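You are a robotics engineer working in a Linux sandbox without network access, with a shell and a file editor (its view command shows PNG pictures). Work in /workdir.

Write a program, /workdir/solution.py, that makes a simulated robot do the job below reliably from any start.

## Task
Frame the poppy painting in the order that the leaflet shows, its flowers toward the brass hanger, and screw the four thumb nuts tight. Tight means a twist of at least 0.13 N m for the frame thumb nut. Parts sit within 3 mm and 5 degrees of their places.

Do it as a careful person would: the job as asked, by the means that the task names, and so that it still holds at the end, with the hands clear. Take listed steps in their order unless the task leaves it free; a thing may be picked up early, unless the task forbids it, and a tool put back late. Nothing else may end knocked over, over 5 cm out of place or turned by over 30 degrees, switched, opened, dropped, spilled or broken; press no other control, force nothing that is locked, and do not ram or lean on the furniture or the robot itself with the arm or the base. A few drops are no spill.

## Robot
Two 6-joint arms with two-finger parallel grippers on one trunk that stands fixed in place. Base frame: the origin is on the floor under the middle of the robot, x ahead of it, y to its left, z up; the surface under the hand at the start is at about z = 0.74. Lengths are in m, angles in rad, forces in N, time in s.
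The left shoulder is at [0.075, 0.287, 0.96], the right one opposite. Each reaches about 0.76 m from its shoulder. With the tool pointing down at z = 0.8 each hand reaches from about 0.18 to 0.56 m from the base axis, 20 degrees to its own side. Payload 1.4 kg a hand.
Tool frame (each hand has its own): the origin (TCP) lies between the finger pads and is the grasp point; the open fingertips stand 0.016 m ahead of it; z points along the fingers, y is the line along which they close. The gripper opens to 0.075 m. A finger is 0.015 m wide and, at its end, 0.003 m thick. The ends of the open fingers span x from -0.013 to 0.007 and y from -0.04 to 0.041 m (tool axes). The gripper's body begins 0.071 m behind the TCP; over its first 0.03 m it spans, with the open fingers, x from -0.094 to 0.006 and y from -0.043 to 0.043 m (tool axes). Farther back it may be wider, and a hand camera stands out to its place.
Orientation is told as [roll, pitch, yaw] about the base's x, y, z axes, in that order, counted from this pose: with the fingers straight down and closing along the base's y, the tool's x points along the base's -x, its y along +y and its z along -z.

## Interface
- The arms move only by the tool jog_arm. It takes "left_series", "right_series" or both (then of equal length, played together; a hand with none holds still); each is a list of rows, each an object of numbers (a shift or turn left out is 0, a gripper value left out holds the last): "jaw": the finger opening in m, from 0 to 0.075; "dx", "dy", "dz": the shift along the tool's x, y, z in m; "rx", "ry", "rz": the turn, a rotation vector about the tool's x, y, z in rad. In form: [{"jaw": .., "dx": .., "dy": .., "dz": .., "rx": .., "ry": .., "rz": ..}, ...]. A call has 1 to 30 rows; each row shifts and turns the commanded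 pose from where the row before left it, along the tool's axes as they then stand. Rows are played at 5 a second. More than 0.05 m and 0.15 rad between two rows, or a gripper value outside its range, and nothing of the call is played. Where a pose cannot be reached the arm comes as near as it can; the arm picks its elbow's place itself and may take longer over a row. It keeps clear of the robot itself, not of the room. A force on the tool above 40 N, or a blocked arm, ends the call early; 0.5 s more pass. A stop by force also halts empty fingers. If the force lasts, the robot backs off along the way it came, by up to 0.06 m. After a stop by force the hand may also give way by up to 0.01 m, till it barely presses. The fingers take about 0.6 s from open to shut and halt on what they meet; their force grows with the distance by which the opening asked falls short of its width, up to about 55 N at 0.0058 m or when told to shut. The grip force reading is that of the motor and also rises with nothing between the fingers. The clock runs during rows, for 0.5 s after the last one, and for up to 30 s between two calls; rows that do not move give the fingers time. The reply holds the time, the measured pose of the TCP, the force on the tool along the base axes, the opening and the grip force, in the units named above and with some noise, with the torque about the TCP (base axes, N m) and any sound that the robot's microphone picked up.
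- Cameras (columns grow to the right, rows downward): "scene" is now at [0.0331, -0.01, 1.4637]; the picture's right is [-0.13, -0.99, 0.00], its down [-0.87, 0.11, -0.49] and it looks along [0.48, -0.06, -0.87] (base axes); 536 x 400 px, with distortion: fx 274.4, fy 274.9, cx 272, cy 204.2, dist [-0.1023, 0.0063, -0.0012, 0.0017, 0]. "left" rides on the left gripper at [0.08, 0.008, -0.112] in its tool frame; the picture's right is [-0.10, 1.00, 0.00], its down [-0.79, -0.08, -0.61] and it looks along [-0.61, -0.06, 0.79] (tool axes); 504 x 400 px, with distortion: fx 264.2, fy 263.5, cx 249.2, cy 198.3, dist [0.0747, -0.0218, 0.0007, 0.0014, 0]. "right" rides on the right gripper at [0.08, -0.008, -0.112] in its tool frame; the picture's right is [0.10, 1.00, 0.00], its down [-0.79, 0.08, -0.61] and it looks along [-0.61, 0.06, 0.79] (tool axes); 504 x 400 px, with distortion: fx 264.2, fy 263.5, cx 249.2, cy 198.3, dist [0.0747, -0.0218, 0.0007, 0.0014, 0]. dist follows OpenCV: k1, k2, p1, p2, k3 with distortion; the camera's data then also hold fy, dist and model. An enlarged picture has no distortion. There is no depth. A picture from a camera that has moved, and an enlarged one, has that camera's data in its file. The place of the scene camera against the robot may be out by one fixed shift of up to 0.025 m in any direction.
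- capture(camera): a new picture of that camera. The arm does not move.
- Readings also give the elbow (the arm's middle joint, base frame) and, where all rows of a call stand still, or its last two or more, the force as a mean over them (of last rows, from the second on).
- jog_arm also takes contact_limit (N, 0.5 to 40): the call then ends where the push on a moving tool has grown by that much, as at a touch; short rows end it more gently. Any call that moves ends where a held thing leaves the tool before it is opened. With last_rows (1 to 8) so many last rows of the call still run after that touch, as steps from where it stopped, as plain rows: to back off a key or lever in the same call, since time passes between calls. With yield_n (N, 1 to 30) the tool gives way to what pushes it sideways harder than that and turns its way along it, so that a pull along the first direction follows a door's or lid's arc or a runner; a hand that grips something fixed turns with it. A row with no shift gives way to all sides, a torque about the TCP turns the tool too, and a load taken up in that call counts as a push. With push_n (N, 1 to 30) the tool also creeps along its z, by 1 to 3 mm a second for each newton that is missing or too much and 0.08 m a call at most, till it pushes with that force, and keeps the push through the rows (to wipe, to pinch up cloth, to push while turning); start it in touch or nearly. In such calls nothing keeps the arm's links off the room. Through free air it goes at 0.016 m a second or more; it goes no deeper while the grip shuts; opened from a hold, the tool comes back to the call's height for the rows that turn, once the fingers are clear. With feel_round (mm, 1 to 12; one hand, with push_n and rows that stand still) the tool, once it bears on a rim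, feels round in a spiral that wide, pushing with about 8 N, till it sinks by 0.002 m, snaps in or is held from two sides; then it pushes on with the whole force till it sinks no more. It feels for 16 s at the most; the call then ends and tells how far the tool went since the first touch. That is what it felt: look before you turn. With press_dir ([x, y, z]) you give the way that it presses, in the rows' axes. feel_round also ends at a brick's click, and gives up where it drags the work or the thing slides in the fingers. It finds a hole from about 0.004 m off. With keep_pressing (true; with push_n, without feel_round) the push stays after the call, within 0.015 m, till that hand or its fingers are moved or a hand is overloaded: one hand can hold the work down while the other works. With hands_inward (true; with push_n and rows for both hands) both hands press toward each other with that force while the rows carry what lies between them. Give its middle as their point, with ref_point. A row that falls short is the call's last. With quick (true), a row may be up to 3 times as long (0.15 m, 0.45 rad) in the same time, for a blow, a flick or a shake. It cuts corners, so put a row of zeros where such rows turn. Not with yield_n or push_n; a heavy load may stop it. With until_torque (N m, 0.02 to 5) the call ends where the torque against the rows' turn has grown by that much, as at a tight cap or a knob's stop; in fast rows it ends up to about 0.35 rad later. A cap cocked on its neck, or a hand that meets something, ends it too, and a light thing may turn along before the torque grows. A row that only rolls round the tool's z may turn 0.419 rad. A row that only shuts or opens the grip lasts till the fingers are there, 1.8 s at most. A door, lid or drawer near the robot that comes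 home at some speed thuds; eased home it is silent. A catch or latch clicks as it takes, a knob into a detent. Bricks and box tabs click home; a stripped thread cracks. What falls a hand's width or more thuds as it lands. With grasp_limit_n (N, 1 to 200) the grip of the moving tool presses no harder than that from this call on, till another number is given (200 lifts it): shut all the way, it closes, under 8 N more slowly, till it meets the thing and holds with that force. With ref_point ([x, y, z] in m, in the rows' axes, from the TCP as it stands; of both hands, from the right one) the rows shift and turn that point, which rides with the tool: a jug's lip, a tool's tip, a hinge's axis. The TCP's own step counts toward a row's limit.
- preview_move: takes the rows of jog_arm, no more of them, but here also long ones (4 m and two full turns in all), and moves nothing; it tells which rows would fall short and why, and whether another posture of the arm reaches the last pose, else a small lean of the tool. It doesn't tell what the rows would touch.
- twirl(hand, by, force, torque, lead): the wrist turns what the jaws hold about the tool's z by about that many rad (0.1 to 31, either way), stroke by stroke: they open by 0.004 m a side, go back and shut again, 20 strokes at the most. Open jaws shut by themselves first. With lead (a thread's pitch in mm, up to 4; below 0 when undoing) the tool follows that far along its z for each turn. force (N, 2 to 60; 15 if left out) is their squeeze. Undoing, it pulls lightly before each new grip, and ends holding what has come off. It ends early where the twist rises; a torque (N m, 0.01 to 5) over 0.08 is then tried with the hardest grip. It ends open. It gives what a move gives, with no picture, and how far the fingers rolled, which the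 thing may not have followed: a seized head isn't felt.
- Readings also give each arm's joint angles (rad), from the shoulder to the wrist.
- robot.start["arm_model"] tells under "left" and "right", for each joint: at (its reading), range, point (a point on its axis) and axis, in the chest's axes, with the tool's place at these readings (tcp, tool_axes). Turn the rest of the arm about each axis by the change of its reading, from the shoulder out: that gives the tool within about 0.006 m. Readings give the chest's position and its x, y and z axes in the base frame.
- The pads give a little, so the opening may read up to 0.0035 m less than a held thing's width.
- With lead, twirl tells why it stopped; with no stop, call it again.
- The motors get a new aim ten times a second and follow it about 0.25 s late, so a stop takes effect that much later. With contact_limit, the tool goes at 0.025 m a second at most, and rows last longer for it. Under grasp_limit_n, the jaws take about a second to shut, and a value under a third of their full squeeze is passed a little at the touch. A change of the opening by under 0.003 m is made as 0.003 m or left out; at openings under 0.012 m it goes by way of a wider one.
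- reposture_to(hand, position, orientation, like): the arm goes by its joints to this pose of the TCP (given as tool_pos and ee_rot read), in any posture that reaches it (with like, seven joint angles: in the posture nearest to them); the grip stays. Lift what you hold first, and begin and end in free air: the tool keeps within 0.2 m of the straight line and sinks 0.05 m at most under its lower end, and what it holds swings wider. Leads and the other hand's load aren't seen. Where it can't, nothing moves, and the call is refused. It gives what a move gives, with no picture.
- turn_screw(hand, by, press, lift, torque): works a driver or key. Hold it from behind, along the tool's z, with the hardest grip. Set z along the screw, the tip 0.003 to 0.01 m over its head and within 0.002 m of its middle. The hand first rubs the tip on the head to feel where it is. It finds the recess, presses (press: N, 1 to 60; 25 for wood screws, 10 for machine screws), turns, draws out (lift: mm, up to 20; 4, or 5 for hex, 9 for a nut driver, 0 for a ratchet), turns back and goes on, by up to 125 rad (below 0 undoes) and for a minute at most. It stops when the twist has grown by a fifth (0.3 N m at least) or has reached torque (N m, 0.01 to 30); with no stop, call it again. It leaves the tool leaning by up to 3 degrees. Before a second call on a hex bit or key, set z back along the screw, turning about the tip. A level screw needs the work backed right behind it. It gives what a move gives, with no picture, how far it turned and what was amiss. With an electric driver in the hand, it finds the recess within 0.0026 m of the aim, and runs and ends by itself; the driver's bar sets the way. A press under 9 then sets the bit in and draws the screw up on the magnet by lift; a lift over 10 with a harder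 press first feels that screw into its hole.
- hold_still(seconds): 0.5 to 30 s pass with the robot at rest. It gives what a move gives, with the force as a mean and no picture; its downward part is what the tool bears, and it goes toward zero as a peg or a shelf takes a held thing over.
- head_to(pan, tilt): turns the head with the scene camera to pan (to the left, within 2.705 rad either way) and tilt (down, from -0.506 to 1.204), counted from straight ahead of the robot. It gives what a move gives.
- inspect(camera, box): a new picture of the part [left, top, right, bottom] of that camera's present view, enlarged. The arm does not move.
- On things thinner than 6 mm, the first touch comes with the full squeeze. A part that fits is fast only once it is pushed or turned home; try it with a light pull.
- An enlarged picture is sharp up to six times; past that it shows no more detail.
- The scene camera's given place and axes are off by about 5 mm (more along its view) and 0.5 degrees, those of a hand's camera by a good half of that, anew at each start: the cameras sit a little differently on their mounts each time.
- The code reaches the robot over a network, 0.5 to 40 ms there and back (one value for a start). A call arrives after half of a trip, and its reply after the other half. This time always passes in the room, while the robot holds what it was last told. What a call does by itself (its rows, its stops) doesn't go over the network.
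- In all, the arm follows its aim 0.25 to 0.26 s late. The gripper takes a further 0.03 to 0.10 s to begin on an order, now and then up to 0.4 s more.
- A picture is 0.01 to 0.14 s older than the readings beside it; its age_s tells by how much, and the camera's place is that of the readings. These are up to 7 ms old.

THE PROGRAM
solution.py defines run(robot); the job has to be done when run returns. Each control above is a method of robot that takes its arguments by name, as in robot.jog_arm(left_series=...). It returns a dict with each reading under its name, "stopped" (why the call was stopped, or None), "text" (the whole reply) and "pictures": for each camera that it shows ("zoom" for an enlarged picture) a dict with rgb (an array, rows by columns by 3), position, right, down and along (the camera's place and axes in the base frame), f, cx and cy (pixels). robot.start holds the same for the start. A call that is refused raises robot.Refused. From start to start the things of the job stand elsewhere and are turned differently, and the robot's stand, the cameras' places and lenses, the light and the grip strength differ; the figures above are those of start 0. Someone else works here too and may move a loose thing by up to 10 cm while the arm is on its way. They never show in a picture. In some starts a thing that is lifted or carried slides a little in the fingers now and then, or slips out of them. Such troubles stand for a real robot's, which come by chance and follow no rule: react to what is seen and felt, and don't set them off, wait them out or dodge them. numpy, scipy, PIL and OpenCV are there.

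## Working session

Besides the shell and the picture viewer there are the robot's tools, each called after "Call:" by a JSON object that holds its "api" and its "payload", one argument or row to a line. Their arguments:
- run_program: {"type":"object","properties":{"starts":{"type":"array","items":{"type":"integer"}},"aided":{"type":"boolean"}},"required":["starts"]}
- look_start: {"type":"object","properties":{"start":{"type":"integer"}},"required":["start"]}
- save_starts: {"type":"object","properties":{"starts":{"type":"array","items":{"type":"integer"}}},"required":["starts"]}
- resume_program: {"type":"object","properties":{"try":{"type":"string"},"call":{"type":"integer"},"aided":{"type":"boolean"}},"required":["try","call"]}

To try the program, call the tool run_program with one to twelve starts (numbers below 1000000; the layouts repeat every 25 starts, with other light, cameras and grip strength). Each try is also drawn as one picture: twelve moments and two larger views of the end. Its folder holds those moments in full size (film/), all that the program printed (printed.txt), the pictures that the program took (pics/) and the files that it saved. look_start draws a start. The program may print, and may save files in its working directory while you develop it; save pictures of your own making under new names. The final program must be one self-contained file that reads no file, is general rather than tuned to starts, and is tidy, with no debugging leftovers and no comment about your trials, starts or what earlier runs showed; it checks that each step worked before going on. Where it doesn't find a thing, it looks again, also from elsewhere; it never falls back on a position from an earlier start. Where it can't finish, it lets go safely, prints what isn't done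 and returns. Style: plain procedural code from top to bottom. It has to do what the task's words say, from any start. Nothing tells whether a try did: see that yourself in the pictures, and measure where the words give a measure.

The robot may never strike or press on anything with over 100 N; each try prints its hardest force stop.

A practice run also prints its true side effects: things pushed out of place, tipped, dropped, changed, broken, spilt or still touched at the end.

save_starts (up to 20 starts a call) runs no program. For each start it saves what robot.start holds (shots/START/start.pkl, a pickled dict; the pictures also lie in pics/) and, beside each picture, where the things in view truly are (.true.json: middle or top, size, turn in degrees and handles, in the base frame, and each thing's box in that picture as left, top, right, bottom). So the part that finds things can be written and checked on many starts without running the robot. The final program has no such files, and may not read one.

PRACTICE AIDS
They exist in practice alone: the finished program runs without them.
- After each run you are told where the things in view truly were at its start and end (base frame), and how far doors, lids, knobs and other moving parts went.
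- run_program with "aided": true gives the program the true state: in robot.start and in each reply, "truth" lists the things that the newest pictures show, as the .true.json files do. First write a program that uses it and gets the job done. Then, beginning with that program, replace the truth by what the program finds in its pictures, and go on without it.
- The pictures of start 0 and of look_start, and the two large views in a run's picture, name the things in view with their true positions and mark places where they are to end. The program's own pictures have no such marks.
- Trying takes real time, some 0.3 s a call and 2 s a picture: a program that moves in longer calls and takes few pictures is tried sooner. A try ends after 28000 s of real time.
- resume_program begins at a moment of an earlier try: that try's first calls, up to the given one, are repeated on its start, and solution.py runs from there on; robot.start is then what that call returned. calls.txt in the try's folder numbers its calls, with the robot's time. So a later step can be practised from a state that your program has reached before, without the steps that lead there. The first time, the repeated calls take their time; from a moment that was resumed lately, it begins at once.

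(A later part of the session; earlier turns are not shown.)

Call:
{"api": "run_program", "payload": {
  "starts": [107,116,119,120,121,122,123,124,125,126,127,128],
  "aided": true
}}

```text
start 107: the program ran to its end; ended at 1403 s after 901 calls; force stops 0; side effects: none; picture: runs/045_start107/film.png
truly, at the start (base frame, m): frame back middle [0.609, 0.085, 0.763], turned 78.0 degrees; poppy painting middle [0.649, -0.157, 0.755], turned -88.0 degrees; red window mount middle [0.431, 0.12, 0.755], turned -89.0 degrees; cream window mount middle [0.403, -0.257, 0.755], turned -90.0 degrees; gilt slip middle [0.392, -0.058, 0.755], turned -100.0 degrees; acrylic pane middle [0.434, 0.346, 0.755], turned -92.0 degrees; walnut frame middle [0.635, 0.349, 0.746], turned -124.0 degrees; frame thumb nut middle [0.747, -0.304, 0.746], turned -11.0 degrees; frame thumb nut middle [0.318, -0.287, 0.746], turned 138.0 degrees; frame thumb nut middle [0.559, -0.42, 0.746], turned -168.0 degrees; frame thumb nut middle [0.523, -0.254, 0.746], turned 37.0 degrees; red tube middle [0.413, -0.488, 0.748], turned -5.0 degrees; sheet rest middle [0.431, 0.12, 0.747], turned -89.0 degrees; white box right front ear middle [0.378, -0.601, 0.741], turned to -0.0 degrees (shut 90.0, open 0.0); sheet rest middle [0.392, -0.058, 0.747], turned -100.0 degrees; sheet rest middle [0.403, -0.257, 0.747], turned -90.0 degrees
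truly, at the end (base frame, m): frame back middle [0.543, -0.017, 0.763], turned -139.0 degrees; poppy painting middle [0.535, -0.009, 0.749], turned -139.0 degrees; red window mount middle [0.536, -0.009, 0.752], turned -139.0 degrees; cream window mount middle [0.536, -0.009, 0.755], turned -139.0 degrees; gilt slip middle [0.535, -0.008, 0.758], turned -139.0 degrees; acrylic pane middle [0.535, -0.008, 0.761], turned 41.0 degrees; walnut frame middle [0.535, -0.009, 0.769], turned 41.0 degrees; frame thumb nut middle [0.428, -0.016, 0.782], turned 1.0 degrees; frame thumb nut middle [0.556, 0.096, 0.782], turned -11.0 degrees; frame thumb nut middle [0.514, -0.113, 0.782], turned -159.0 degrees; frame thumb nut middle [0.642, -0.001, 0.782], turned -126.0 degrees; sheet rest middle [0.434, 0.346, 0.747], turned -92.0 degrees; red tube middle [0.413, -0.488, 0.748], turned -5.0 degrees; white box right front ear middle [0.378, -0.601, 0.741], turned to -0.0 degrees (shut 90.0, open 0.0); white box right side middle [0.378, -0.703, 0.741], turned to -0.0 degrees (shut 90.0, open 0.0); sheet rest middle [0.403, -0.257, 0.747], turned -90.0 degrees
truly, parts that move: white box right front ear turns from 90 (shut) to 0 (open) degrees: -0 at the start, -0 to -0 on the way, -0 at the end; white box inner wall turns from 90 (shut) to 0 (open) degrees: -0 at the start, -0 to -0 on the way, -0 at the end; white box wall top turns from 90 (shut) to 0 (open) degrees: -0 at the start, -0 to -0 on the way, -0 at the end; white box right side turns from 90 (shut) to 0 (open) degrees: -0 at the start, -0 to -0 on the way, -0 at the end; white box left front ear turns from 90 (shut) to 0 (open) degrees: -0 at the start, -0 to -0 on the way, -0 at the end
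The painting is framed and the four nuts are tight.

start 116: the program ran to its end; ended at 1350 s after 894 calls; force stops 0; side effects: none; picture: runs/045_start116/film.png
truly, at the start (base frame, m): frame back middle [0.508, -0.016, 0.763], turned -18.0 degrees; poppy painting middle [0.509, -0.302, 0.755], turned -97.0 degrees; red window mount middle [0.273, -0.003, 0.755], turned -90.0 degrees; cream window mount middle [0.295, -0.373, 0.755], turned -83.0 degrees; gilt slip middle [0.313, -0.182, 0.755], turned -86.0 degrees; acrylic pane middle [0.296, 0.239, 0.755], turned -84.0 degrees; walnut frame middle [0.57, 0.279, 0.746], turned 28.0 degrees; frame thumb nut middle [0.415, -0.424, 0.746], turned -48.0 degrees; frame thumb nut middle [0.413, -0.311, 0.746], turned 157.0 degrees; frame thumb nut middle [0.471, -0.515, 0.746], turned 107.0 degrees; frame thumb nut middle [0.448, -0.471, 0.746], turned 119.0 degrees; sheet rest middle [0.273, -0.003, 0.747], turned -90.0 degrees; sheet rest middle [0.313, -0.182, 0.747], turned -86.0 degrees; sheet rest middle [0.295, -0.373, 0.747], turned -83.0 degrees; sheet rest middle [0.509, -0.302, 0.747], turned -97.0 degrees; sheet rest middle [0.296, 0.239, 0.747], turned -84.0 degrees
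truly, at the end (base frame, m): frame back middle [0.468, -0.06, 0.763], turned -50.0 degrees; poppy painting middle [0.459, -0.067, 0.749], turned -50.0 degrees; red window mount middle [0.459, -0.068, 0.752], turned -50.0 degrees; cream window mount middle [0.459, -0.068, 0.755], turned 130.0 degrees; gilt slip middle [0.459, -0.068, 0.758], turned -50.0 degrees; acrylic pane middle [0.459, -0.067, 0.761], turned -50.0 degrees; walnut frame middle [0.459, -0.067, 0.769], turned -50.0 degrees; frame thumb nut middle [0.354, -0.045, 0.782], turned 44.0 degrees; frame thumb nut middle [0.464, -0.174, 0.782], turned -152.0 degrees; frame thumb nut middle [0.454, 0.039, 0.782], turned 151.0 degrees; frame thumb nut middle [0.563, -0.091, 0.782], turned -173.0 degrees; sheet rest middle [0.296, 0.239, 0.747], turned -84.0 degrees; sheet rest middle [0.295, -0.373, 0.747], turned -83.0 degrees; red tube middle [0.313, -0.589, 0.748], turned -5.0 degrees; white box right front ear middle [0.278, -0.702, 0.741], turned to -0.0 degrees (shut 90.0, open 0.0); white box inner wall middle [0.383, -0.65, 0.741], turned to -0.0 degrees (shut 90.0, open 0.0)
truly, parts that move: white box inner wall turns from 90 (shut) to 0 (open) degrees: -0 at the start, -0 to -0 on the way, -0 at the end; white box right front ear turns from 90 (shut) to 0 (open) degrees: -0 at the start, -0 to -0 on the way, -0 at the end; white box wall top turns from 90 (shut) to 0 (open) degrees: -0 at the start, -0 to -0 on the way, -0 at the end; white box left front ear turns from 90 (shut) to 0 (open) degrees: -0 at the start, -0 to -0 on the way, -0 at the end
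The painting is framed and the four nuts are tight.

start 119: the program ran to its end; ended at 1375 s after 904 calls; force stops 0; side effects: none; picture: runs/045_start119/film.png
truly, at the start (base frame, m): frame back middle [0.544, 0.075, 0.763], turned 112.0 degrees; poppy painting middle [0.551, -0.175, 0.755], turned -58.0 degrees; red window mount middle [0.324, 0.187, 0.755], turned -90.0 degrees; cream window mount middle [0.387, -0.214, 0.755], turned -95.0 degrees; gilt slip middle [0.34, -0.031, 0.755], turned -90.0 degrees; acrylic pane middle [0.345, 0.36, 0.755], turned -90.0 degrees; walnut frame middle [0.57, 0.382, 0.746], turned 67.0 degrees; frame thumb nut middle [0.282, -0.223, 0.746], turned 32.0 degrees; frame thumb nut middle [0.767, -0.294, 0.746], turned -76.0 degrees; frame thumb nut middle [0.574, -0.349, 0.746], turned 27.0 degrees; frame thumb nut middle [0.419, -0.356, 0.746], turned -97.0 degrees; red tube middle [0.363, -0.439, 0.748], turned -5.0 degrees; white box right front ear middle [0.328, -0.552, 0.741], turned to -0.0 degrees (shut 90.0, open 0.0); sheet rest middle [0.324, 0.187, 0.747], turned -90.0 degrees; white box inner wall middle [0.433, -0.5, 0.741], turned to -0.0 degrees (shut 90.0, open 0.0); white box wall top middle [0.433, -0.526, 0.741], turned to -0.0 degrees (shut 90.0, open 0.0)
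truly, at the end (base frame, m): frame back middle [0.534, 0.0, 0.763], turned -138.0 degrees; poppy painting middle [0.526, 0.009, 0.749], turned -138.0 degrees; red window mount middle [0.526, 0.01, 0.752], turned -138.0 degrees; cream window mount middle [0.525, 0.009, 0.755], turned -138.0 degrees; gilt slip middle [0.526, 0.009, 0.758], turned -138.0 degrees; acrylic pane middle [0.526, 0.009, 0.761], turned 42.0 degrees; walnut frame middle [0.526, 0.009, 0.769], turned -138.0 degrees; frame thumb nut middle [0.633, 0.018, 0.782], turned -157.0 degrees; frame thumb nut middle [0.419, 0.001, 0.782], turned -47.0 degrees; frame thumb nut middle [0.546, 0.114, 0.782], turned -127.0 degrees; frame thumb nut middle [0.506, -0.096, 0.782], turned -97.0 degrees; sheet rest middle [0.345, 0.36, 0.747], turned -90.0 degrees; white box right front ear middle [0.328, -0.552, 0.741], turned to -0.0 degrees (shut 90.0, open 0.0); sheet rest middle [0.324, 0.187, 0.747], turned -90.0 degrees; red tube middle [0.363, -0.439, 0.748], turned -5.0 degrees; white box right side middle [0.327, -0.654, 0.741], turned to -0.0 degrees (shut 90.0, open 0.0)
truly, parts that move: white box right front ear turns from 90 (shut) to 0 (open) degrees: -0 at the start, -0 to -0 on the way, -0 at the end; white box inner wall turns from 90 (shut) to 0 (open) degrees: -0 at the start, -0 to -0 on the way, -0 at the end; white box wall top turns from 90 (shut) to 0 (open) degrees: -0 at the start, -0 to -0 on the way, -0 at the end; white box right side turns from 90 (shut) to 0 (open) degrees: -0 at the start, -0 to -0 on the way, -0 at the end; white box left front ear turns from 90 (shut) to 0 (open) degrees: -0 at the start, -0 to -0 on the way, -0 at the end
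The painting is framed and the four nuts are tight.

start 120: the program ran to its end; ended at 1366 s after 926 calls; force stops 0; side effects: none; picture: runs/045_start120/film.png
truly, at the start (base frame, m): frame back middle [0.517, 0.093, 0.763], turned -92.0 degrees; poppy painting middle [0.594, -0.108, 0.755], turned -99.0 degrees; red window mount middle [0.328, 0.163, 0.755], turned -89.0 degrees; cream window mount middle [0.341, -0.207, 0.755], turned -96.0 degrees; gilt slip middle [0.339, -0.02, 0.755], turned -92.0 degrees; acrylic pane middle [0.438, 0.34, 0.755], turned -83.0 degrees; walnut frame middle [0.666, 0.378, 0.746], turned -131.0 degrees; frame thumb nut middle [0.456, -0.105, 0.746], turned 3.0 degrees; frame thumb nut middle [0.536, -0.245, 0.746], turned 107.0 degrees; frame thumb nut middle [0.527, -0.329, 0.746], turned 127.0 degrees; frame thumb nut middle [0.601, -0.289, 0.746], turned -20.0 degrees; sheet rest middle [0.328, 0.163, 0.747], turned -89.0 degrees; sheet rest middle [0.339, -0.02, 0.747], turned -92.0 degrees; red tube middle [0.363, -0.439, 0.748], turned -5.0 degrees; white box right front ear middle [0.328, -0.552, 0.741], turned to -0.0 degrees (shut 90.0, open 0.0); white box inner wall middle [0.433, -0.5, 0.741], turned to -0.0 degrees (shut 90.0, open 0.0)
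truly, at the end (base frame, m): frame back middle [0.505, 0.097, 0.763], turned 44.0 degrees; poppy painting middle [0.514, 0.089, 0.749], turned 44.0 degrees; red window mount middle [0.513, 0.088, 0.752], turned 44.0 degrees; cream window mount middle [0.513, 0.089, 0.755], turned 44.0 degrees; gilt slip middle [0.513, 0.088, 0.758], turned 44.0 degrees; acrylic pane middle [0.513, 0.088, 0.761], turned 44.0 degrees; walnut frame middle [0.513, 0.089, 0.769], turned 44.0 degrees; frame thumb nut middle [0.62, 0.1, 0.782], turned 135.0 degrees; frame thumb nut middle [0.407, 0.077, 0.782], turned 38.0 degrees; frame thumb nut middle [0.53, 0.194, 0.782], turned 76.0 degrees; frame thumb nut middle [0.497, -0.017, 0.782], turned -14.0 degrees; red tube middle [0.363, -0.439, 0.748], turned -5.0 degrees; white box right front ear middle [0.328, -0.552, 0.741], turned to -0.0 degrees (shut 90.0, open 0.0); sheet rest middle [0.434, 0.339, 0.747], turned -82.0 degrees; sheet rest middle [0.328, 0.163, 0.747], turned -89.0 degrees; white box right side middle [0.327, -0.654, 0.741], turned to -0.0 degrees (shut 90.0, open 0.0)
truly, parts that move: white box right front ear turns from 90 (shut) to 0 (open) degrees: -0 at the start, -0 to -0 on the way, -0 at the end; white box inner wall turns from 90 (shut) to 0 (open) degrees: -0 at the start, -0 to -0 on the way, -0 at the end; white box wall top turns from 90 (shut) to 0 (open) degrees: -0 at the start, -0 to -0 on the way, -0 at the end; white box front wall turns from 90 (shut) to 0 (open) degrees: -0 at the start, -0 to -0 on the way, -0 at the end; white box right side turns from 90 (shut) to 0 (open) degrees: -0 at the start, -0 to -0 on the way, -0 at the end; white box left front ear turns from 90 (shut) to 0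 (open) degrees: -0 at the start, -0 to -0 on the way, -0 at the end
The painting is framed and the four nuts are tight.

start 121: the program ran to its end; ended at 401 s after 221 calls; force stops 0; side effects: none; picture: runs/045_start121/film.png
truly, at the start (base frame, m): frame back middle [0.426, 0.019, 0.763], turned -89.0 degrees; poppy painting middle [0.405, -0.189, 0.755], turned -103.0 degrees; red window mount middle [0.249, 0.116, 0.755], turned -92.0 degrees; cream window mount middle [0.244, -0.275, 0.755], turned -85.0 degrees; gilt slip middle [0.241, -0.073, 0.755], turned -81.0 degrees; acrylic pane middle [0.271, 0.288, 0.755], turned -95.0 degrees; walnut frame middle [0.472, 0.314, 0.746], turned 21.0 degrees; frame thumb nut middle [0.438, -0.337, 0.746], turned -154.0 degrees; frame thumb nut middle [0.57, -0.051, 0.746], turned -82.0 degrees; frame thumb nut middle [0.653, -0.285, 0.746], turned -125.0 degrees; frame thumb nut middle [0.334, -0.422, 0.746], turned 151.0 degrees; sheet rest middle [0.249, 0.116, 0.747], turned -92.0 degrees; sheet rest middle [0.241, -0.073, 0.747], turned -81.0 degrees; sheet rest middle [0.405, -0.189, 0.747], turned -103.0 degrees; sheet rest middle [0.271, 0.288, 0.747], turned -95.0 degrees; sheet rest middle [0.244, -0.275, 0.747], turned -85.0 degrees
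truly, at the end (base frame, m): frame back middle [0.425, 0.02, 0.763], turned -88.0 degrees; poppy painting middle [0.414, 0.02, 0.749], turned -88.0 degrees; red window mount middle [0.414, 0.02, 0.752], turned -88.0 degrees; cream window mount middle [0.414, 0.019, 0.755], turned 92.0 degrees; gilt slip middle [0.413, 0.019, 0.758], turned -88.0 degrees; acrylic pane middle [0.277, 0.315, 0.755], turned -99.0 degrees; walnut frame middle [0.472, 0.314, 0.746], turned 21.0 degrees; frame thumb nut middle [0.438, -0.337, 0.746], turned -154.0 degrees; frame thumb nut middle [0.57, -0.051, 0.746], turned -82.0 degrees; frame thumb nut middle [0.653, -0.285, 0.746], turned -125.0 degrees; frame thumb nut middle [0.334, -0.422, 0.746], turned 151.0 degrees; sheet rest middle [0.271, 0.289, 0.747], turned -96.0 degrees; red tube middle [0.263, -0.489, 0.748], turned -5.0 degrees; white box right front ear middle [0.228, -0.602, 0.741], turned to -0.0 degrees (shut 90.0, open 0.0); white box inner wall middle [0.333, -0.55, 0.741], turned to -0.0 degrees (shut 90.0, open 0.0); white box wall top middle [0.333, -0.576, 0.741], turned to -0.0 degrees (shut 90.0, open 0.0)
truly, parts that move: white box inner wall turns from 90 (shut) to 0 (open) degrees: -0 at the start, -0 to -0 on the way, -0 at the end; white box wall top turns from 90 (shut) to 0 (open) degrees: -0 at the start, -0 to -0 on the way, -0 at the end; white box front wall turns from 90 (shut) to 0 (open) degrees: -0 at the start, -0 to -0 on the way, -0 at the end; white box right front ear turns from 90 (shut) to 0 (open) degrees: -0 at the start, -0 to -0 on the way, -0 at the end
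Setback: the fingers missed the pane
Setback: no hand can bring the pane to the back
Setback: no hand can bring the pane to the back
Setback: no hand can bring the pane to the back
Setback: no hand can bring the pane to the back
Stopped: five tries in a row have failed. Not laid: pane, frame - nuts not tight: 4.

start 122: the program ran to its end; ended at 1267 s after 849 calls; force stops 0; side effects: none; picture: runs/045_start122/film.png
truly, at the start (base frame, m): frame back middle [0.479, -0.051, 0.763], turned -98.0 degrees; poppy painting middle [0.553, -0.298, 0.755], turned -110.0 degrees; red window mount middle [0.284, 0.003, 0.755], turned -89.0 degrees; cream window mount middle [0.294, -0.356, 0.755], turned -101.0 degrees; gilt slip middle [0.281, -0.166, 0.755], turned -87.0 degrees; acrylic pane middle [0.273, 0.224, 0.755], turned -90.0 degrees; walnut frame middle [0.508, 0.231, 0.746], turned -57.0 degrees; frame thumb nut middle [0.41, -0.447, 0.746], turned 165.0 degrees; frame thumb nut middle [0.42, -0.499, 0.746], turned -39.0 degrees; frame thumb nut middle [0.476, -0.505, 0.746], turned 53.0 degrees; frame thumb nut middle [0.436, -0.227, 0.746], turned 172.0 degrees; sheet rest middle [0.284, 0.003, 0.747], turned -89.0 degrees; sheet rest middle [0.294, -0.356, 0.747], turned -101.0 degrees; sheet rest middle [0.281, -0.166, 0.747], turned -87.0 degrees; sheet rest middle [0.273, 0.224, 0.747], turned -90.0 degrees; sheet rest middle [0.553, -0.298, 0.747], turned -110.0 degrees
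truly, at the end (base frame, m): frame back middle [0.456, -0.098, 0.763], turned -57.0 degrees; poppy painting middle [0.445, -0.104, 0.749], turned -57.0 degrees; red window mount middle [0.446, -0.105, 0.752], turned -57.0 degrees; cream window mount middle [0.445, -0.105, 0.755], turned 123.0 degrees; gilt slip middle [0.445, -0.105, 0.758], turned -57.0 degrees; acrylic pane middle [0.445, -0.104, 0.761], turned -57.0 degrees; walnut frame middle [0.445, -0.105, 0.769], turned -57.0 degrees; frame thumb nut middle [0.345, -0.068, 0.782], turned -98.0 degrees; frame thumb nut middle [0.436, -0.211, 0.782], turned 17.0 degrees; frame thumb nut middle [0.454, 0.002, 0.782], turned 80.0 degrees; frame thumb nut middle [0.546, -0.141, 0.782], turned -168.0 degrees; sheet rest middle [0.294, -0.356, 0.747], turned -101.0 degrees; sheet rest middle [0.274, 0.223, 0.747], turned -90.0 degrees; red tube middle [0.313, -0.589, 0.748], turned -5.0 degrees; white box right front ear middle [0.278, -0.702, 0.741], turned to -0.0 degrees (shut 90.0, open 0.0); white box inner wall middle [0.383, -0.65, 0.741], turned to -0.0 degrees (shut 90.0, open 0.0)
truly, parts that move: white box inner wall turns from 90 (shut) to 0 (open) degrees: -0 at the start, -0 to -0 on the way, -0 at the end; white box right front ear turns from 90 (shut) to 0 (open) degrees: -0 at the start, -0 to -0 on the way, -0 at the end; white box wall top turns from 90 (shut) to 0 (open) degrees: -0 at the start, -0 to -0 on the way, -0 at the end; white box left front ear turns from 90 (shut) to 0 (open) degrees: -0 at the start, -0 to -0 on the way, -0 at the end
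Setback: the cream slipped out of the fingers
The painting is framed and the four nuts are tight.

start 123: the program ran to its end; ended at 1740 s after 1118 calls; force stops 0; side effects: none; picture: runs/045_start123/film.png
truly, at the start (base frame, m): frame back middle [0.456, 0.14, 0.763], turned 65.0 degrees; poppy painting middle [0.423, -0.092, 0.755], turned -80.0 degrees; red window mount middle [0.242, 0.196, 0.755], turned -88.0 degrees; cream window mount middle [0.231, -0.189, 0.755], turned -93.0 degrees; gilt slip middle [0.253, -0.006, 0.755], turned -81.0 degrees; acrylic pane middle [0.242, 0.402, 0.755], turned -94.0 degrees; walnut frame middle [0.452, 0.457, 0.746], turned -155.0 degrees; frame thumb nut middle [0.476, -0.231, 0.746], turned -65.0 degrees; frame thumb nut middle [0.422, -0.241, 0.746], turned 58.0 degrees; frame thumb nut middle [0.561, -0.175, 0.746], turned 87.0 degrees; frame thumb nut middle [0.548, -0.047, 0.746], turned 166.0 degrees; red tube middle [0.263, -0.389, 0.748], turned -5.0 degrees; white box inner wall middle [0.333, -0.45, 0.741], turned to -0.0 degrees (shut 90.0, open 0.0); white box wall top middle [0.333, -0.476, 0.741], turned to -0.0 degrees (shut 90.0, open 0.0); blue tin middle [0.398, -0.385, 0.749], turned 2.0 degrees; sheet rest middle [0.242, 0.196, 0.747], turned -88.0 degrees
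truly, at the end (base frame, m): frame back middle [0.43, 0.148, 0.763], turned -129.0 degrees; poppy painting middle [0.421, 0.156, 0.749], turned -129.0 degrees; red window mount middle [0.421, 0.155, 0.752], turned 51.0 degrees; cream window mount middle [0.421, 0.155, 0.755], turned 51.0 degrees; gilt slip middle [0.421, 0.155, 0.758], turned 51.0 degrees; acrylic pane middle [0.421, 0.155, 0.761], turned 51.0 degrees; walnut frame middle [0.421, 0.156, 0.769], turned 51.0 degrees; frame thumb nut middle [0.423, 0.263, 0.782], turned 165.0 degrees; frame thumb nut middle [0.419, 0.049, 0.782], turned 56.0 degrees; frame thumb nut middle [0.525, 0.181, 0.782], turned -103.0 degrees; frame thumb nut middle [0.317, 0.13, 0.782], turned -177.0 degrees; white box right front ear middle [0.228, -0.502, 0.741], turned to -0.0 degrees (shut 90.0, open 0.0); sheet rest middle [0.24, 0.395, 0.747], turned -95.0 degrees; red tube middle [0.263, -0.389, 0.748], turned -5.0 degrees; white box wall top middle [0.333, -0.476, 0.741], turned to -0.0 degrees (shut 90.0, open 0.0); white box inner wall middle [0.333, -0.45, 0.741], turned to -0.0 degrees (shut 90.0, open 0.0)
truly, parts that move: white box inner wall turns from 90 (shut) to 0 (open) degrees: -0 at the start, -0 to -0 on the way, -0 at the end; white box wall top turns from 90 (shut) to 0 (open) degrees: -0 at the start, -0 to -0 on the way, -0 at the end; white box front wall turns from 90 (shut) to 0 (open) degrees: -0 at the start, -0 to -0 on the way, -0 at the end; white box right front ear turns from 90 (shut) to 0 (open) degrees: -0 at the start, -0 to -0 on the way, -0 at the end; white box right side turns from 90 (shut) to 0 (open) degrees: -0 at the start, -0 to -0 on the way, -0 at the end
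Setback: the pane does not lie flat
Setback: no hand can bring the pane to the back
Setback: the frame turns along with a nut
Setback: the fingers did not close on the part
The painting is framed and the four nuts are tight.

start 124: the program ran to its end; ended at 1427 s after 946 calls; force stops 0; side effects: none; picture: runs/045_start124/film.png
truly, at the start (base frame, m): frame back middle [0.494, -0.022, 0.763], turned -89.0 degrees; poppy painting middle [0.518, -0.281, 0.755], turned -91.0 degrees; red window mount middle [0.325, 0.062, 0.755], turned -88.0 degrees; cream window mount middle [0.33, -0.32, 0.755], turned -94.0 degrees; gilt slip middle [0.303, -0.121, 0.755], turned -76.0 degrees; acrylic pane middle [0.278, 0.232, 0.755], turned -88.0 degrees; walnut frame middle [0.537, 0.26, 0.746], turned -59.0 degrees; frame thumb nut middle [0.57, -0.169, 0.746], turned 73.0 degrees; frame thumb nut middle [0.525, -0.398, 0.746], turned 31.0 degrees; frame thumb nut middle [0.633, -0.003, 0.746], turned -169.0 degrees; frame thumb nut middle [0.441, -0.397, 0.746], turned -45.0 degrees; sheet rest middle [0.325, 0.062, 0.747], turned -88.0 degrees; sheet rest middle [0.33, -0.32, 0.747], turned -94.0 degrees; sheet rest middle [0.278, 0.232, 0.747], turned -88.0 degrees; sheet rest middle [0.303, -0.121, 0.747], turned -76.0 degrees; sheet rest middle [0.518, -0.281, 0.747], turned -91.0 degrees
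truly, at the end (base frame, m): frame back middle [0.468, -0.094, 0.763], turned -35.0 degrees; poppy painting middle [0.462, -0.104, 0.749], turned -35.0 degrees; red window mount middle [0.462, -0.104, 0.752], turned -35.0 degrees; cream window mount middle [0.462, -0.104, 0.755], turned 145.0 degrees; gilt slip middle [0.461, -0.104, 0.758], turned -35.0 degrees; acrylic pane middle [0.461, -0.104, 0.761], turned -35.0 degrees; walnut frame middle [0.461, -0.104, 0.769], turned -36.0 degrees; frame thumb nut middle [0.355, -0.108, 0.782], turned 143.0 degrees; frame thumb nut middle [0.568, -0.1, 0.782], turned 89.0 degrees; frame thumb nut middle [0.43, -0.002, 0.782], turned 173.0 degrees; frame thumb nut middle [0.493, -0.206, 0.782], turned 27.0 degrees; sheet rest middle [0.278, 0.231, 0.747], turned -87.0 degrees; red tube middle [0.313, -0.539, 0.748], turned -5.0 degrees; white box right front ear middle [0.278, -0.652, 0.741], turned to -0.0 degrees (shut 90.0, open 0.0); sheet rest middle [0.33, -0.32, 0.747], turned -94.0 degrees; white box inner wall middle [0.383, -0.6, 0.741], turned to -0.0 degrees (shut 90.0, open 0.0)
truly, parts that move: white box inner wall turns from 90 (shut) to 0 (open) degrees: -0 at the start, -0 to -0 on the way, -0 at the end; white box right front ear turns from 90 (shut) to 0 (open) degrees: -0 at the start, -0 to -0 on the way, -0 at the end
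Setback: the back is not where it was
The painting is framed and the four nuts are tight.

start 125: the program ran to its end; ended at 1474 s after 995 calls; force stops 0; side effects: none; picture: runs/045_start125/film.png
truly, at the start (base frame, m): frame back middle [0.507, -0.05, 0.763], turned -95.0 degrees; poppy painting middle [0.457, -0.283, 0.755], turned -73.0 degrees; red window mount middle [0.321, 0.05, 0.755], turned -91.0 degrees; cream window mount middle [0.285, -0.331, 0.755], turned -80.0 degrees; gilt slip middle [0.282, -0.134, 0.755], turned -94.0 degrees; acrylic pane middle [0.293, 0.231, 0.755], turned -92.0 degrees; walnut frame middle [0.504, 0.232, 0.746], turned 67.0 degrees; frame thumb nut middle [0.618, -0.473, 0.746], turned -17.0 degrees; frame thumb nut middle [0.641, -0.182, 0.746], turned -132.0 degrees; frame thumb nut middle [0.716, -0.357, 0.746], turned 87.0 degrees; frame thumb nut middle [0.597, -0.321, 0.746], turned -159.0 degrees; sheet rest middle [0.321, 0.05, 0.747], turned -91.0 degrees; sheet rest middle [0.282, -0.134, 0.747], turned -94.0 degrees; sheet rest middle [0.285, -0.331, 0.747], turned -80.0 degrees; sheet rest middle [0.457, -0.283, 0.747], turned -73.0 degrees; sheet rest middle [0.293, 0.231, 0.747], turned -92.0 degrees
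truly, at the end (base frame, m): frame back middle [0.478, -0.086, 0.763], turned -32.0 degrees; poppy painting middle [0.472, -0.095, 0.749], turned -32.0 degrees; red window mount middle [0.472, -0.096, 0.752], turned -32.0 degrees; cream window mount middle [0.472, -0.096, 0.755], turned 148.0 degrees; gilt slip middle [0.471, -0.095, 0.758], turned -32.0 degrees; acrylic pane middle [0.471, -0.095, 0.761], turned -32.0 degrees; walnut frame middle [0.472, -0.095, 0.769], turned 148.0 degrees; frame thumb nut middle [0.434, 0.005, 0.782], turned 19.0 degrees; frame thumb nut middle [0.365, -0.106, 0.782], turned -80.0 degrees; frame thumb nut middle [0.578, -0.086, 0.782], turned 146.0 degrees; frame thumb nut middle [0.509, -0.196, 0.782], turned -99.0 degrees; red tube middle [0.313, -0.539, 0.748], turned -5.0 degrees; sheet rest middle [0.293, 0.23, 0.747], turned -91.0 degrees; sheet rest middle [0.285, -0.331, 0.747], turned -80.0 degrees; white box right front ear middle [0.278, -0.652, 0.741], turned to -0.0 degrees (shut 90.0, open 0.0); white box inner wall middle [0.383, -0.6, 0.741], turned to -0.0 degrees (shut 90.0, open 0.0)
truly, parts that move: white box inner wall turns from 90 (shut) to 0 (open) degrees: -0 at the start, -0 to -0 on the way, -0 at the end; white box wall top turns from 90 (shut) to 0 (open) degrees: -0 at the start, -0 to -0 on the way, -0 at the end; white box right front ear turns from 90 (shut) to 0 (open) degrees: -0 at the start, -0 to -0 on the way, -0 at the end; white box left front ear turns from 90 (shut) to 0 (open) degrees: -0 at the start, -0 to -0 on the way, -0 at the end
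Setback: the fingers did not close on the part
The painting is framed and the four nuts are tight.

start 126: the program ran to its end; ended at 1334 s after 876 calls; force stops 0; side effects: none; picture: runs/045_start126/film.png
truly, at the start (base frame, m): frame back middle [0.429, 0.131, 0.763], turned -96.0 degrees; poppy painting middle [0.44, -0.132, 0.755], turned -88.0 degrees; red window mount middle [0.243, 0.161, 0.755], turned -78.0 degrees; cream window mount middle [0.229, -0.208, 0.755], turned -84.0 degrees; gilt slip middle [0.254, -0.023, 0.755], turned -91.0 degrees; acrylic pane middle [0.282, 0.376, 0.755], turned -89.0 degrees; walnut frame middle [0.482, 0.394, 0.746], turned 108.0 degrees; frame thumb nut middle [0.381, -0.321, 0.746], turned 9.0 degrees; frame thumb nut middle [0.322, -0.183, 0.746], turned 119.0 degrees; frame thumb nut middle [0.449, -0.02, 0.746], turned 146.0 degrees; frame thumb nut middle [0.547, -0.231, 0.746], turned 168.0 degrees; red tube middle [0.263, -0.439, 0.748], turned -5.0 degrees; white box inner wall middle [0.333, -0.5, 0.741], turned to -0.0 degrees (shut 90.0, open 0.0); blue tin middle [0.398, -0.435, 0.749], turned 2.0 degrees; white box wall top middle [0.333, -0.526, 0.741], turned to -0.0 degrees (shut 90.0, open 0.0); white box right front ear middle [0.228, -0.552, 0.741], turned to -0.0 degrees (shut 90.0, open 0.0)
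truly, at the end (base frame, m): frame back middle [0.375, 0.002, 0.763], turned 75.0 degrees; poppy painting middle [0.386, -0.001, 0.749], turned 75.0 degrees; red window mount middle [0.387, -0.001, 0.752], turned 75.0 degrees; cream window mount middle [0.387, -0.001, 0.755], turned 75.0 degrees; gilt slip middle [0.386, -0.001, 0.758], turned 75.0 degrees; acrylic pane middle [0.387, -0.001, 0.761], turned 75.0 degrees; walnut frame middle [0.387, -0.001, 0.769], turned 75.0 degrees; frame thumb nut middle [0.428, -0.1, 0.782], turned 22.0 degrees; frame thumb nut middle [0.345, 0.098, 0.782], turned 102.0 degrees; frame thumb nut middle [0.471, 0.065, 0.782], turned -40.0 degrees; frame thumb nut middle [0.302, -0.067, 0.782], turned -178.0 degrees; sheet rest middle [0.283, 0.379, 0.747], turned -84.0 degrees; red tube middle [0.263, -0.439, 0.748], turned -5.0 degrees; white box right front ear middle [0.228, -0.552, 0.741], turned to -0.0 degrees (shut 90.0, open 0.0); white box inner wall middle [0.333, -0.5, 0.741], turned to -0.0 degrees (shut 90.0, open 0.0); white box wall top middle [0.333, -0.526, 0.741], turned to -0.0 degrees (shut 90.0, open 0.0)
truly, parts that move: white box inner wall turns from 90 (shut) to 0 (open) degrees: -0 at the start, -0 to -0 on the way, -0 at the end; white box wall top turns from 90 (shut) to 0 (open) degrees: -0 at the start, -0 to -0 on the way, -0 at the end; white box right front ear turns from 90 (shut) to 0 (open) degrees: -0 at the start, -0 to -0 on the way, -0 at the end
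Setback: the fingers missed the pane
The painting is framed and the four nuts are tight.

start 127: the program ran to its end; ended at 1517 s after 1011 calls; force stops 0; side effects: none; picture: runs/045_start127/film.png
truly, at the start (base frame, m): frame back middle [0.482, -0.035, 0.763], turned 86.0 degrees; poppy painting middle [0.473, -0.277, 0.755], turned -102.0 degrees; red window mount middle [0.279, 0.032, 0.755], turned -96.0 degrees; cream window mount middle [0.317, -0.359, 0.755], turned -97.0 degrees; gilt slip middle [0.284, -0.179, 0.755], turned -87.0 degrees; acrylic pane middle [0.308, 0.219, 0.755], turned -71.0 degrees; walnut frame middle [0.496, 0.201, 0.746], turned -77.0 degrees; frame thumb nut middle [0.567, -0.397, 0.746], turned -64.0 degrees; frame thumb nut middle [0.22, -0.294, 0.746], turned -68.0 degrees; frame thumb nut middle [0.596, -0.232, 0.746], turned -95.0 degrees; frame thumb nut middle [0.454, -0.494, 0.746], turned 6.0 degrees; sheet rest middle [0.279, 0.032, 0.747], turned -96.0 degrees; sheet rest middle [0.284, -0.179, 0.747], turned -87.0 degrees; sheet rest middle [0.317, -0.359, 0.747], turned -97.0 degrees; sheet rest middle [0.473, -0.277, 0.747], turned -102.0 degrees; sheet rest middle [0.308, 0.219, 0.747], turned -71.0 degrees
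truly, at the end (base frame, m): frame back middle [0.43, -0.08, 0.763], turned -64.0 degrees; poppy painting middle [0.419, -0.085, 0.749], turned -64.0 degrees; red window mount middle [0.42, -0.086, 0.752], turned -64.0 degrees; cream window mount middle [0.419, -0.086, 0.755], turned 116.0 degrees; gilt slip middle [0.419, -0.085, 0.758], turned -64.0 degrees; acrylic pane middle [0.419, -0.085, 0.761], turned -64.0 degrees; walnut frame middle [0.419, -0.085, 0.769], turned -64.0 degrees; frame thumb nut middle [0.515, -0.133, 0.782], turned -23.0 degrees; frame thumb nut middle [0.44, 0.02, 0.782], turned -109.0 degrees; frame thumb nut middle [0.324, -0.037, 0.782], turned -41.0 degrees; frame thumb nut middle [0.398, -0.19, 0.782], turned 79.0 degrees; sheet rest middle [0.309, 0.219, 0.747], turned -70.0 degrees; red tube middle [0.313, -0.589, 0.748], turned -5.0 degrees; sheet rest middle [0.317, -0.359, 0.747], turned -97.0 degrees; white box right front ear middle [0.278, -0.702, 0.741], turned to -0.0 degrees (shut 90.0, open 0.0); white box inner wall middle [0.383, -0.65, 0.741], turned to -0.0 degrees (shut 90.0, open 0.0)
truly, parts that move: white box right front ear turns from 90 (shut) to 0 (open) degrees: -0 at the start, -0 to -0 on the way, -0 at the end; white box inner wall turns from 90 (shut) to 0 (open) degrees: -0 at the start, -0 to -0 on the way, -0 at the end; white box wall top turns from 90 (shut) to 0 (open) degrees: -0 at the start, -0 to -0 on the way, -0 at the end
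Setback: the fingers did not close on the part
The painting is framed and the four nuts are tight.

start 128: the program ran to its end; ended at 1481 s after 988 calls; force stops 0; side effects: none; picture: runs/045_start128/film.png
truly, at the start (base frame, m): frame back middle [0.51, 0.076, 0.763], turned -136.0 degrees; poppy painting middle [0.512, -0.161, 0.755], turned -116.0 degrees; red window mount middle [0.309, 0.201, 0.755], turned -90.0 degrees; cream window mount middle [0.331, -0.193, 0.755], turned -93.0 degrees; gilt slip middle [0.302, 0.002, 0.755], turned -85.0 degrees; acrylic pane middle [0.319, 0.406, 0.755], turned -67.0 degrees; walnut frame middle [0.609, 0.347, 0.746], turned -25.0 degrees; frame thumb nut middle [0.485, -0.305, 0.746], turned 6.0 degrees; frame thumb nut middle [0.548, -0.342, 0.746], turned 31.0 degrees; frame thumb nut middle [0.624, -0.174, 0.746], turned 174.0 degrees; frame thumb nut middle [0.334, -0.312, 0.746], turned -162.0 degrees; sheet rest middle [0.331, -0.193, 0.747], turned -93.0 degrees; sheet rest middle [0.512, -0.161, 0.747], turned -116.0 degrees; sheet rest middle [0.309, 0.201, 0.747], turned -90.0 degrees; sheet rest middle [0.302, 0.002, 0.747], turned -85.0 degrees; red tube middle [0.313, -0.439, 0.748], turned -5.0 degrees
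truly, at the end (base frame, m): frame back middle [0.481, 0.011, 0.763], turned 55.0 degrees; poppy painting middle [0.49, 0.005, 0.749], turned 55.0 degrees; red window mount middle [0.491, 0.005, 0.752], turned -125.0 degrees; cream window mount middle [0.491, 0.005, 0.755], turned 55.0 degrees; gilt slip middle [0.491, 0.005, 0.758], turned -125.0 degrees; acrylic pane middle [0.491, 0.004, 0.761], turned 55.0 degrees; walnut frame middle [0.49, 0.004, 0.769], turned 55.0 degrees; frame thumb nut middle [0.592, 0.037, 0.782], turned -143.0 degrees; frame thumb nut middle [0.486, 0.111, 0.782], turned -91.0 degrees; frame thumb nut middle [0.495, -0.103, 0.782], turned 162.0 degrees; frame thumb nut middle [0.389, -0.028, 0.782], turned -159.0 degrees; red tube middle [0.313, -0.439, 0.748], turned -5.0 degrees; white box right front ear middle [0.278, -0.552, 0.741], turned to -0.0 degrees (shut 90.0, open 0.0); sheet rest middle [0.322, 0.401, 0.747], turned -66.0 degrees; sheet rest middle [0.309, 0.201, 0.747], turned -90.0 degrees; white box inner wall middle [0.383, -0.5, 0.741], turned to -0.0 degrees (shut 90.0, open 0.0)
truly, parts that move: white box right front ear turns from 90 (shut) to 0 (open) degrees: -0 at the start, -0 to -0 on the way, -0 at the end; white box inner wall turns from 90 (shut) to 0 (open) degrees: -0 at the start, -0 to -0 on the way, -0 at the end; white box wall top turns from 90 (shut) to 0 (open) degrees: -0 at the start, -0 to -0 on the way, -0 at the end; white box left front ear turns from 90 (shut) to 0 (open) degrees: -0 at the start, -0 to -0 on the way, -0 at the end
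Setback: the gilt slipped out of the fingers
Setback: the frame turns along with a nut
The painting is framed and the four nuts are tight.
```

```bash
cd /workdir/runs; grep -n "SETBACK\|SOUND\|stopped\|NUDGE" 045_start*/trail.txt | cut -c1-230; echo; awk '/MARK gilt call/,0' 045_start121/trail.txt | cut -c1-220 | head -60
```

```text
045_start116/trail.txt:153:[117 210s 308r] stopped right why=["right hand out of reach, approached as far as the arm can: row 1 (row 1: the arm can't take that pose from this posture; short by 0.0 m and 0.052 rad)"]
045_start120/trail.txt:217:[155 287s 433r] NUDGE gilt left 0 0.006122766279755133 1.14 
045_start120/trail.txt:248:[182 343s 489r] stopped left why=stopped in row 5 (left hand): the held thing left the tool; the commanded pose is now the measured one
045_start121/trail.txt:219:[157 301s 429r] stopped right why=stopped in row 4 (right hand): the held thing left the tool; the commanded pose is now the measured one
045_start121/trail.txt:222:[159 305s 432r] SETBACK the fingers missed the pane 
045_start121/trail.txt:247:[179 319s 498r] SETBACK no hand can bring the pane to the back 
045_start121/trail.txt:271:[193 341s 534r] SETBACK no hand can bring the pane to the back 
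045_start121/trail.txt:295:[207 361s 583r] SETBACK no hand can bring the pane to the back 
045_start121/trail.txt:319:[221 382s 632r] SETBACK no hand can bring the pane to the back 
045_start122/trail.txt:135:[104 185s 257r] stopped right why=stopped in row 6 (right hand): the held thing left the tool; the commanded pose is now the measured one
045_start122/trail.txt:136:[104 185s 257r] SETBACK the cream slipped out of the fingers 
045_start122/trail.txt:284:[211 381s 576r] NUDGE pane right 3 0.00633768847930759 1.1107474618042705 
045_start123/trail.txt:113:[86 152s 233r] stopped right why=['right hand out of reach, approached as far as the arm can: row 2 (row 2: joint 6 at its end (1 is at the shoulder); short by 0.003 m and 0.052 rad)']
045_start123/trail.txt:114:[89 163s 245r] stopped right why=['right hand out of reach, approached as far as the arm can: row 2 (row 2: joint 6 at its end (1 is at the shoulder); short by 0.01 m and 0.017 rad)']
045_start123/trail.txt:302:[218 414s 586r] NUDGE pane right 0 0.011773965864758023 1.14 
045_start123/trail.txt:325:[235 445s 623r] NUDGE pane right 0 0.012444006099376455 1.14 
045_start123/trail.txt:348:[252 477s 660r] NUDGE pane right 0 0.012417022734091395 1.14 
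045_start123/trail.txt:369:[269 508s 693r] NUDGE pane right 0 0.012300567608326065 1.14 
045_start123/trail.txt:392:[286 538s 722r] NUDGE pane right 0 0.01220833993595703 1.14 
045_start123/trail.txt:415:[303 569s 756r] SETBACK the pane does not lie flat 
045_start123/trail.txt:440:[320 581s 795r] NUDGE pane left 2 0.023847553260215197 0.94 
045_start123/trail.txt:449:[328 620s 818r] SETBACK no hand can bring the pane to the back 
045_start123/trail.txt:488:[352 659s 875r] NUDGE pane left 3 0.008025532932484727 1.14 
045_start123/trail.txt:661:[543 934s 1474r] SETBACK the frame turns along with a nut 
045_start123/trail.txt:973:[943 1485s 2687r] SETBACK the fingers did not close on the part 
045_start124/trail.txt:128:[97 170s 255r] NUDGE red right 2 0.0060577420127902 1.14 
045_start124/trail.txt:231:[165 316s 462r] NUDGE gilt right 2 0.006 1.14 
045_start124/trail.txt:291:[219 412s 594r] NUDGE pane right 2 0.006 1.14 
045_start124/trail.txt:350:[261 483s 677r] SETBACK the back is not where it was 
045_start125/trail.txt:223:[156 298s 417r] NUDGE gilt right 2 0.014573939490830102 1.14 
045_start125/trail.txt:242:[173 333s 454r] NUDGE gilt right 1 0.006477412168520806 1.14 
045_start125/trail.txt:743:[747 1135s 1901r] SETBACK the fingers did not close on the part 
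045_start125/trail.txt:745:[750 1139s 1905r] stopped right why=['right hand out of reach, approached as far as the arm can: row 2 (row 2: joint 4 at its end (1 is at the shoulder); short by 0.008 m and 0.0 rad)']
045_start126/trail.txt:226:[163 317s 428r] SETBACK the fingers missed the pane 
045_start127/trail.txt:846:[845 1286s 2388r] SETBACK the fingers did not close on the part 
045_start128/trail.txt:182:[135 262s 370r] stopped left why=stopped in row 4 (left hand): the held thing left the tool; the commanded pose is now the measured one
045_start128/trail.txt:183:[135 262s 370r] SETBACK the gilt slipped out of the fingers 
045_start128/trail.txt:221:[160 297s 426r] NUDGE gilt left 0 0.012126993344635652 1.14 
045_start128/trail.txt:244:[177 329s 467r] NUDGE gilt left 1 0.011756324928434623 1.14 
045_start128/trail.txt:458:[402 673s 1055r] SETBACK the frame turns along with a nut 
045_start128/trail.txt:847:[891 1337s 2540r] stopped right why=stopped in row 5 (right hand): the held thing left the tool; the commanded pose is now the measured one

[148 284s 415r] MARK gilt call 148 
[148 284s 416r] WAY pane right 0.8343872155911556 0 [50.   14.   22.   44.    0.46] 0.08000000000000002 
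[148 284s 416r] travel right [277.39 210.44 805.48] lift=0.03 room=0.002 margin=0.5656
[150 293s 420r] locate right share=0.6124 count=113 off=[ 0.42 -0.12 -0.31 -5.15 -2.93 -2.75] pic=107
[150 293s 420r] refit pane [ 0.12  0.1   0.    0.    0.   -0.05] share=0.6286 count=112 pic=108
[150 293s 421r] locate right share=0.6057 count=108 off=[ 0.14  0.25 -0.19 -0.26 -0.15  0.04] pic=109
[150 293s 421r] refit pane [-0.27  0.37  0.    0.    0.    1.73] share=0.64 count=114 pic=110
[150 293s 422r] locate right share=0.6171 count=110 off=[ 0.11  0.62 -0.49 -1.6  -0.48 -0.29] pic=111
[152 295s 424r] locate right share=0.6202 count=129 off=[-1.19 -0.07 -0.19  2.16  1.97  0.49] pic=112
[155 298s 426r] locate right share=0.6606 count=147 off=[ 0.53 -0.49  0.02  1.42  0.42  1.03] pic=113
[155 298s 426r] scooped [-0.18  1.36  0.79 -4.86 -1.53  2.87] 
[157 301s 429r] stopped right why=stopped in row 4 (right hand): the held thing left the tool; the commanded pose is now the measured one
[157 301s 429r] nipped 0.0 0.016301043111130523 
[159 305s 432r] closed 0.0 
[159 305s 432r] SETBACK the fingers missed the pane 
[159 305s 432r] MARK setback0 call 159 
[163 310s 437r] travel right [ 190. -470. 1000.] lift=0.0 room=0.002 margin=0.3092
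[173 319s 445r] spot frame [476. 318.] 19.999999999999996 score=0.9346
[173 319s 446r] spot back [424.  28.] -88.00000000000003 score=0.7525
[173 319s 447r] refit frame [ 0.01  0.03 -0.   -0.    0.   -0.49] share=0.9966 count=293 pic=114
[173 319s 449r] refit back [-0.05 -2.08 -0.    0.   -0.   21.76] share=0.8859 count=357 pic=115
[173 319s 450r] refit painting rest [ -0.32  -3.03  -0.    -0.     0.   -13.29] share=0.6556 count=59 pic=116
[173 319s 450r] refit red rest [-0.3   0.21 -0.   -0.    0.    0.14] share=0.6036 count=67 pic=117
[173 319s 451r] refit cream rest [ 0.35 -0.16 -0.    0.    0.   -1.2 ] share=0.5478 count=63 pic=118
[173 319s 451r] refit gilt rest [ 0.18 -2.42 -0.   -0.    0.    3.28] share=0.4167 count=40 pic=119
[174 319s 489r] FALLEN pane [0.74, 0.53, 0.44, 0.43, 0.36, 0.34, 0.31, 0.3, 0.22] [0.47, 1.0, 1.0, 1.0, 1.0, 0.7] 
[174 319s 489r] fallen at [288.28 323.36 754.  ] 80.84379221859919 3.078324659199975e-06 
[175 319s 489r] TRUE pane [0.277, 0.315, 0.755] yaw -99.0 tilt 0 [0.754, 0.756] in back [-300.  -125.6   15. ] back (array([413.,  20.]), -88.0) 
[175 319s 489r] refit pane [  5.77  26.99  -0.    -0.     0.   -62.75] share=1.0 count=360 pic=120
[175 319s 490r] spot nut [ 664. -278.] score=0.8611
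[176 319s 491r] nut at [ 664. -278.  740.] [0.44 0.19 0.  ] [0. 0. 1.] [0.94 0.76 0.73] score=0.9367 pic=121
[176 319s 492r] spot nut [582. -42.] score=0.7984
[177 319s 493r] nut at [582. -42. 740.] [-0.4  -1.19  0.  ] [0. 0. 1.] [0.94 0.78 0.7 ] score=0.9409 pic=122
[177 319s 493r] spot nut [ 346. -414.] score=0.7431
[178 319s 495r] nut at [ 346. -414.  740.] [-0.62 -0.73  0.  ] [0. 0. 1.] [0.93 0.79 0.67] score=0.9279 pic=123
[178 319s 495r] spot nut [ 448. -328.] score=0.7412
[179 319s 497r] nut at [ 448. -328.  740.] [ 0.86 -1.    0.  ] [0. 0. 1.] [0.93 0.78 0.66] score=0.9271 pic=124
[179 319s 497r] spot nut [ 648. -276.] score=0.1365
[179 319s 497r] SURVEY []  pic=125
[179 319s 498r] SETBACK no hand can bring the pane to the back 
[179 319s 498r] MARK setback1 call 179 
[187 341s 504r] spot frame [476. 318.] 19.999999999999996 score=0.9342
[187 341s 505r] spot back [424.  28.] -88.00000000000003 score=0.7539
[187 341s 506r] refit frame [-0.    0.   -0.   -0.    0.   -0.05] share=0.9966 count=293 pic=126
[187 341s 506r] refit back [-0.   -0.    0.    0.   -0.   -0.03] share=0.8933 count=360 pic=127
[187 341s 506r] refit painting rest [ 0.01  0.04 -0.   -0.    0.   -2.38] share=0.6222 count=56 pic=128
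[187 341s 506r] refit red rest [ 0.07 -0.02 -0.   -0.    0.    0.21] share=0.6036 count=67 pic=129
[187 341s 507r] refit cream rest [-0.2   0.01 -0.    0.    0.    0.83] share=0.6 count=69 pic=130
[187 341s 507r] refit gilt rest [-0.25  0.79 -0.   -0.   -0.   -7.91] share=0.4375 count=42 pic=131
[188 341s 527r] FALLEN pane [0.74, 0.51, 0.46, 0.44, 0.37, 0.33, 0.33, 0.31, 0.26] [1.0, 1.0, 1.0, 1.0, 1.0, 1.0] 
[188 341s 528r] fallen at [288.28 323.36 754.  ] 80.84531083009092 3.078324659199975e-06 
[189 341s 528r] TRUE pane [0.277, 0.315, 0.755] yaw -99.0 tilt 0 [0.754, 0.756] in back [-300.  -125.6   15. ] back (array([413.,  20.]), -88.0) 
[189 341s 528r] refit pane [-0.   -0.   -0.   -0.   -0.    0.03] share=1.0 count=360 pic=132
[189 341s 529r] spot nut [ 664. -278.] score=0.8627
[190 341s 530r] nut at [ 664. -278.  740.] [0.44 0.19 0.  ] [0. 0. 1.] [0.94 0.75 0.73] score=0.9352 pic=133
[190 341s 530r] spot nut [582. -42.] score=0.7954
[191 341s 531r] nut at [582. -42. 740.] [-0.4  -1.19  0.  ] [0. 0. 1.] [0.94 0.79 0.7 ] score=0.9435 pic=134
[191 341s 531r] spot nut [ 448. -328.] score=0.7445
[192 341s 533r] nut at [ 448. -328.  740.] [ 0.86 -1.    0.  ] [0. 0. 1.] [0.93 0.78 0.67] score=0.9254 pic=135
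[192 341s 533r] spot nut [ 346. -414.] score=0.7382
```

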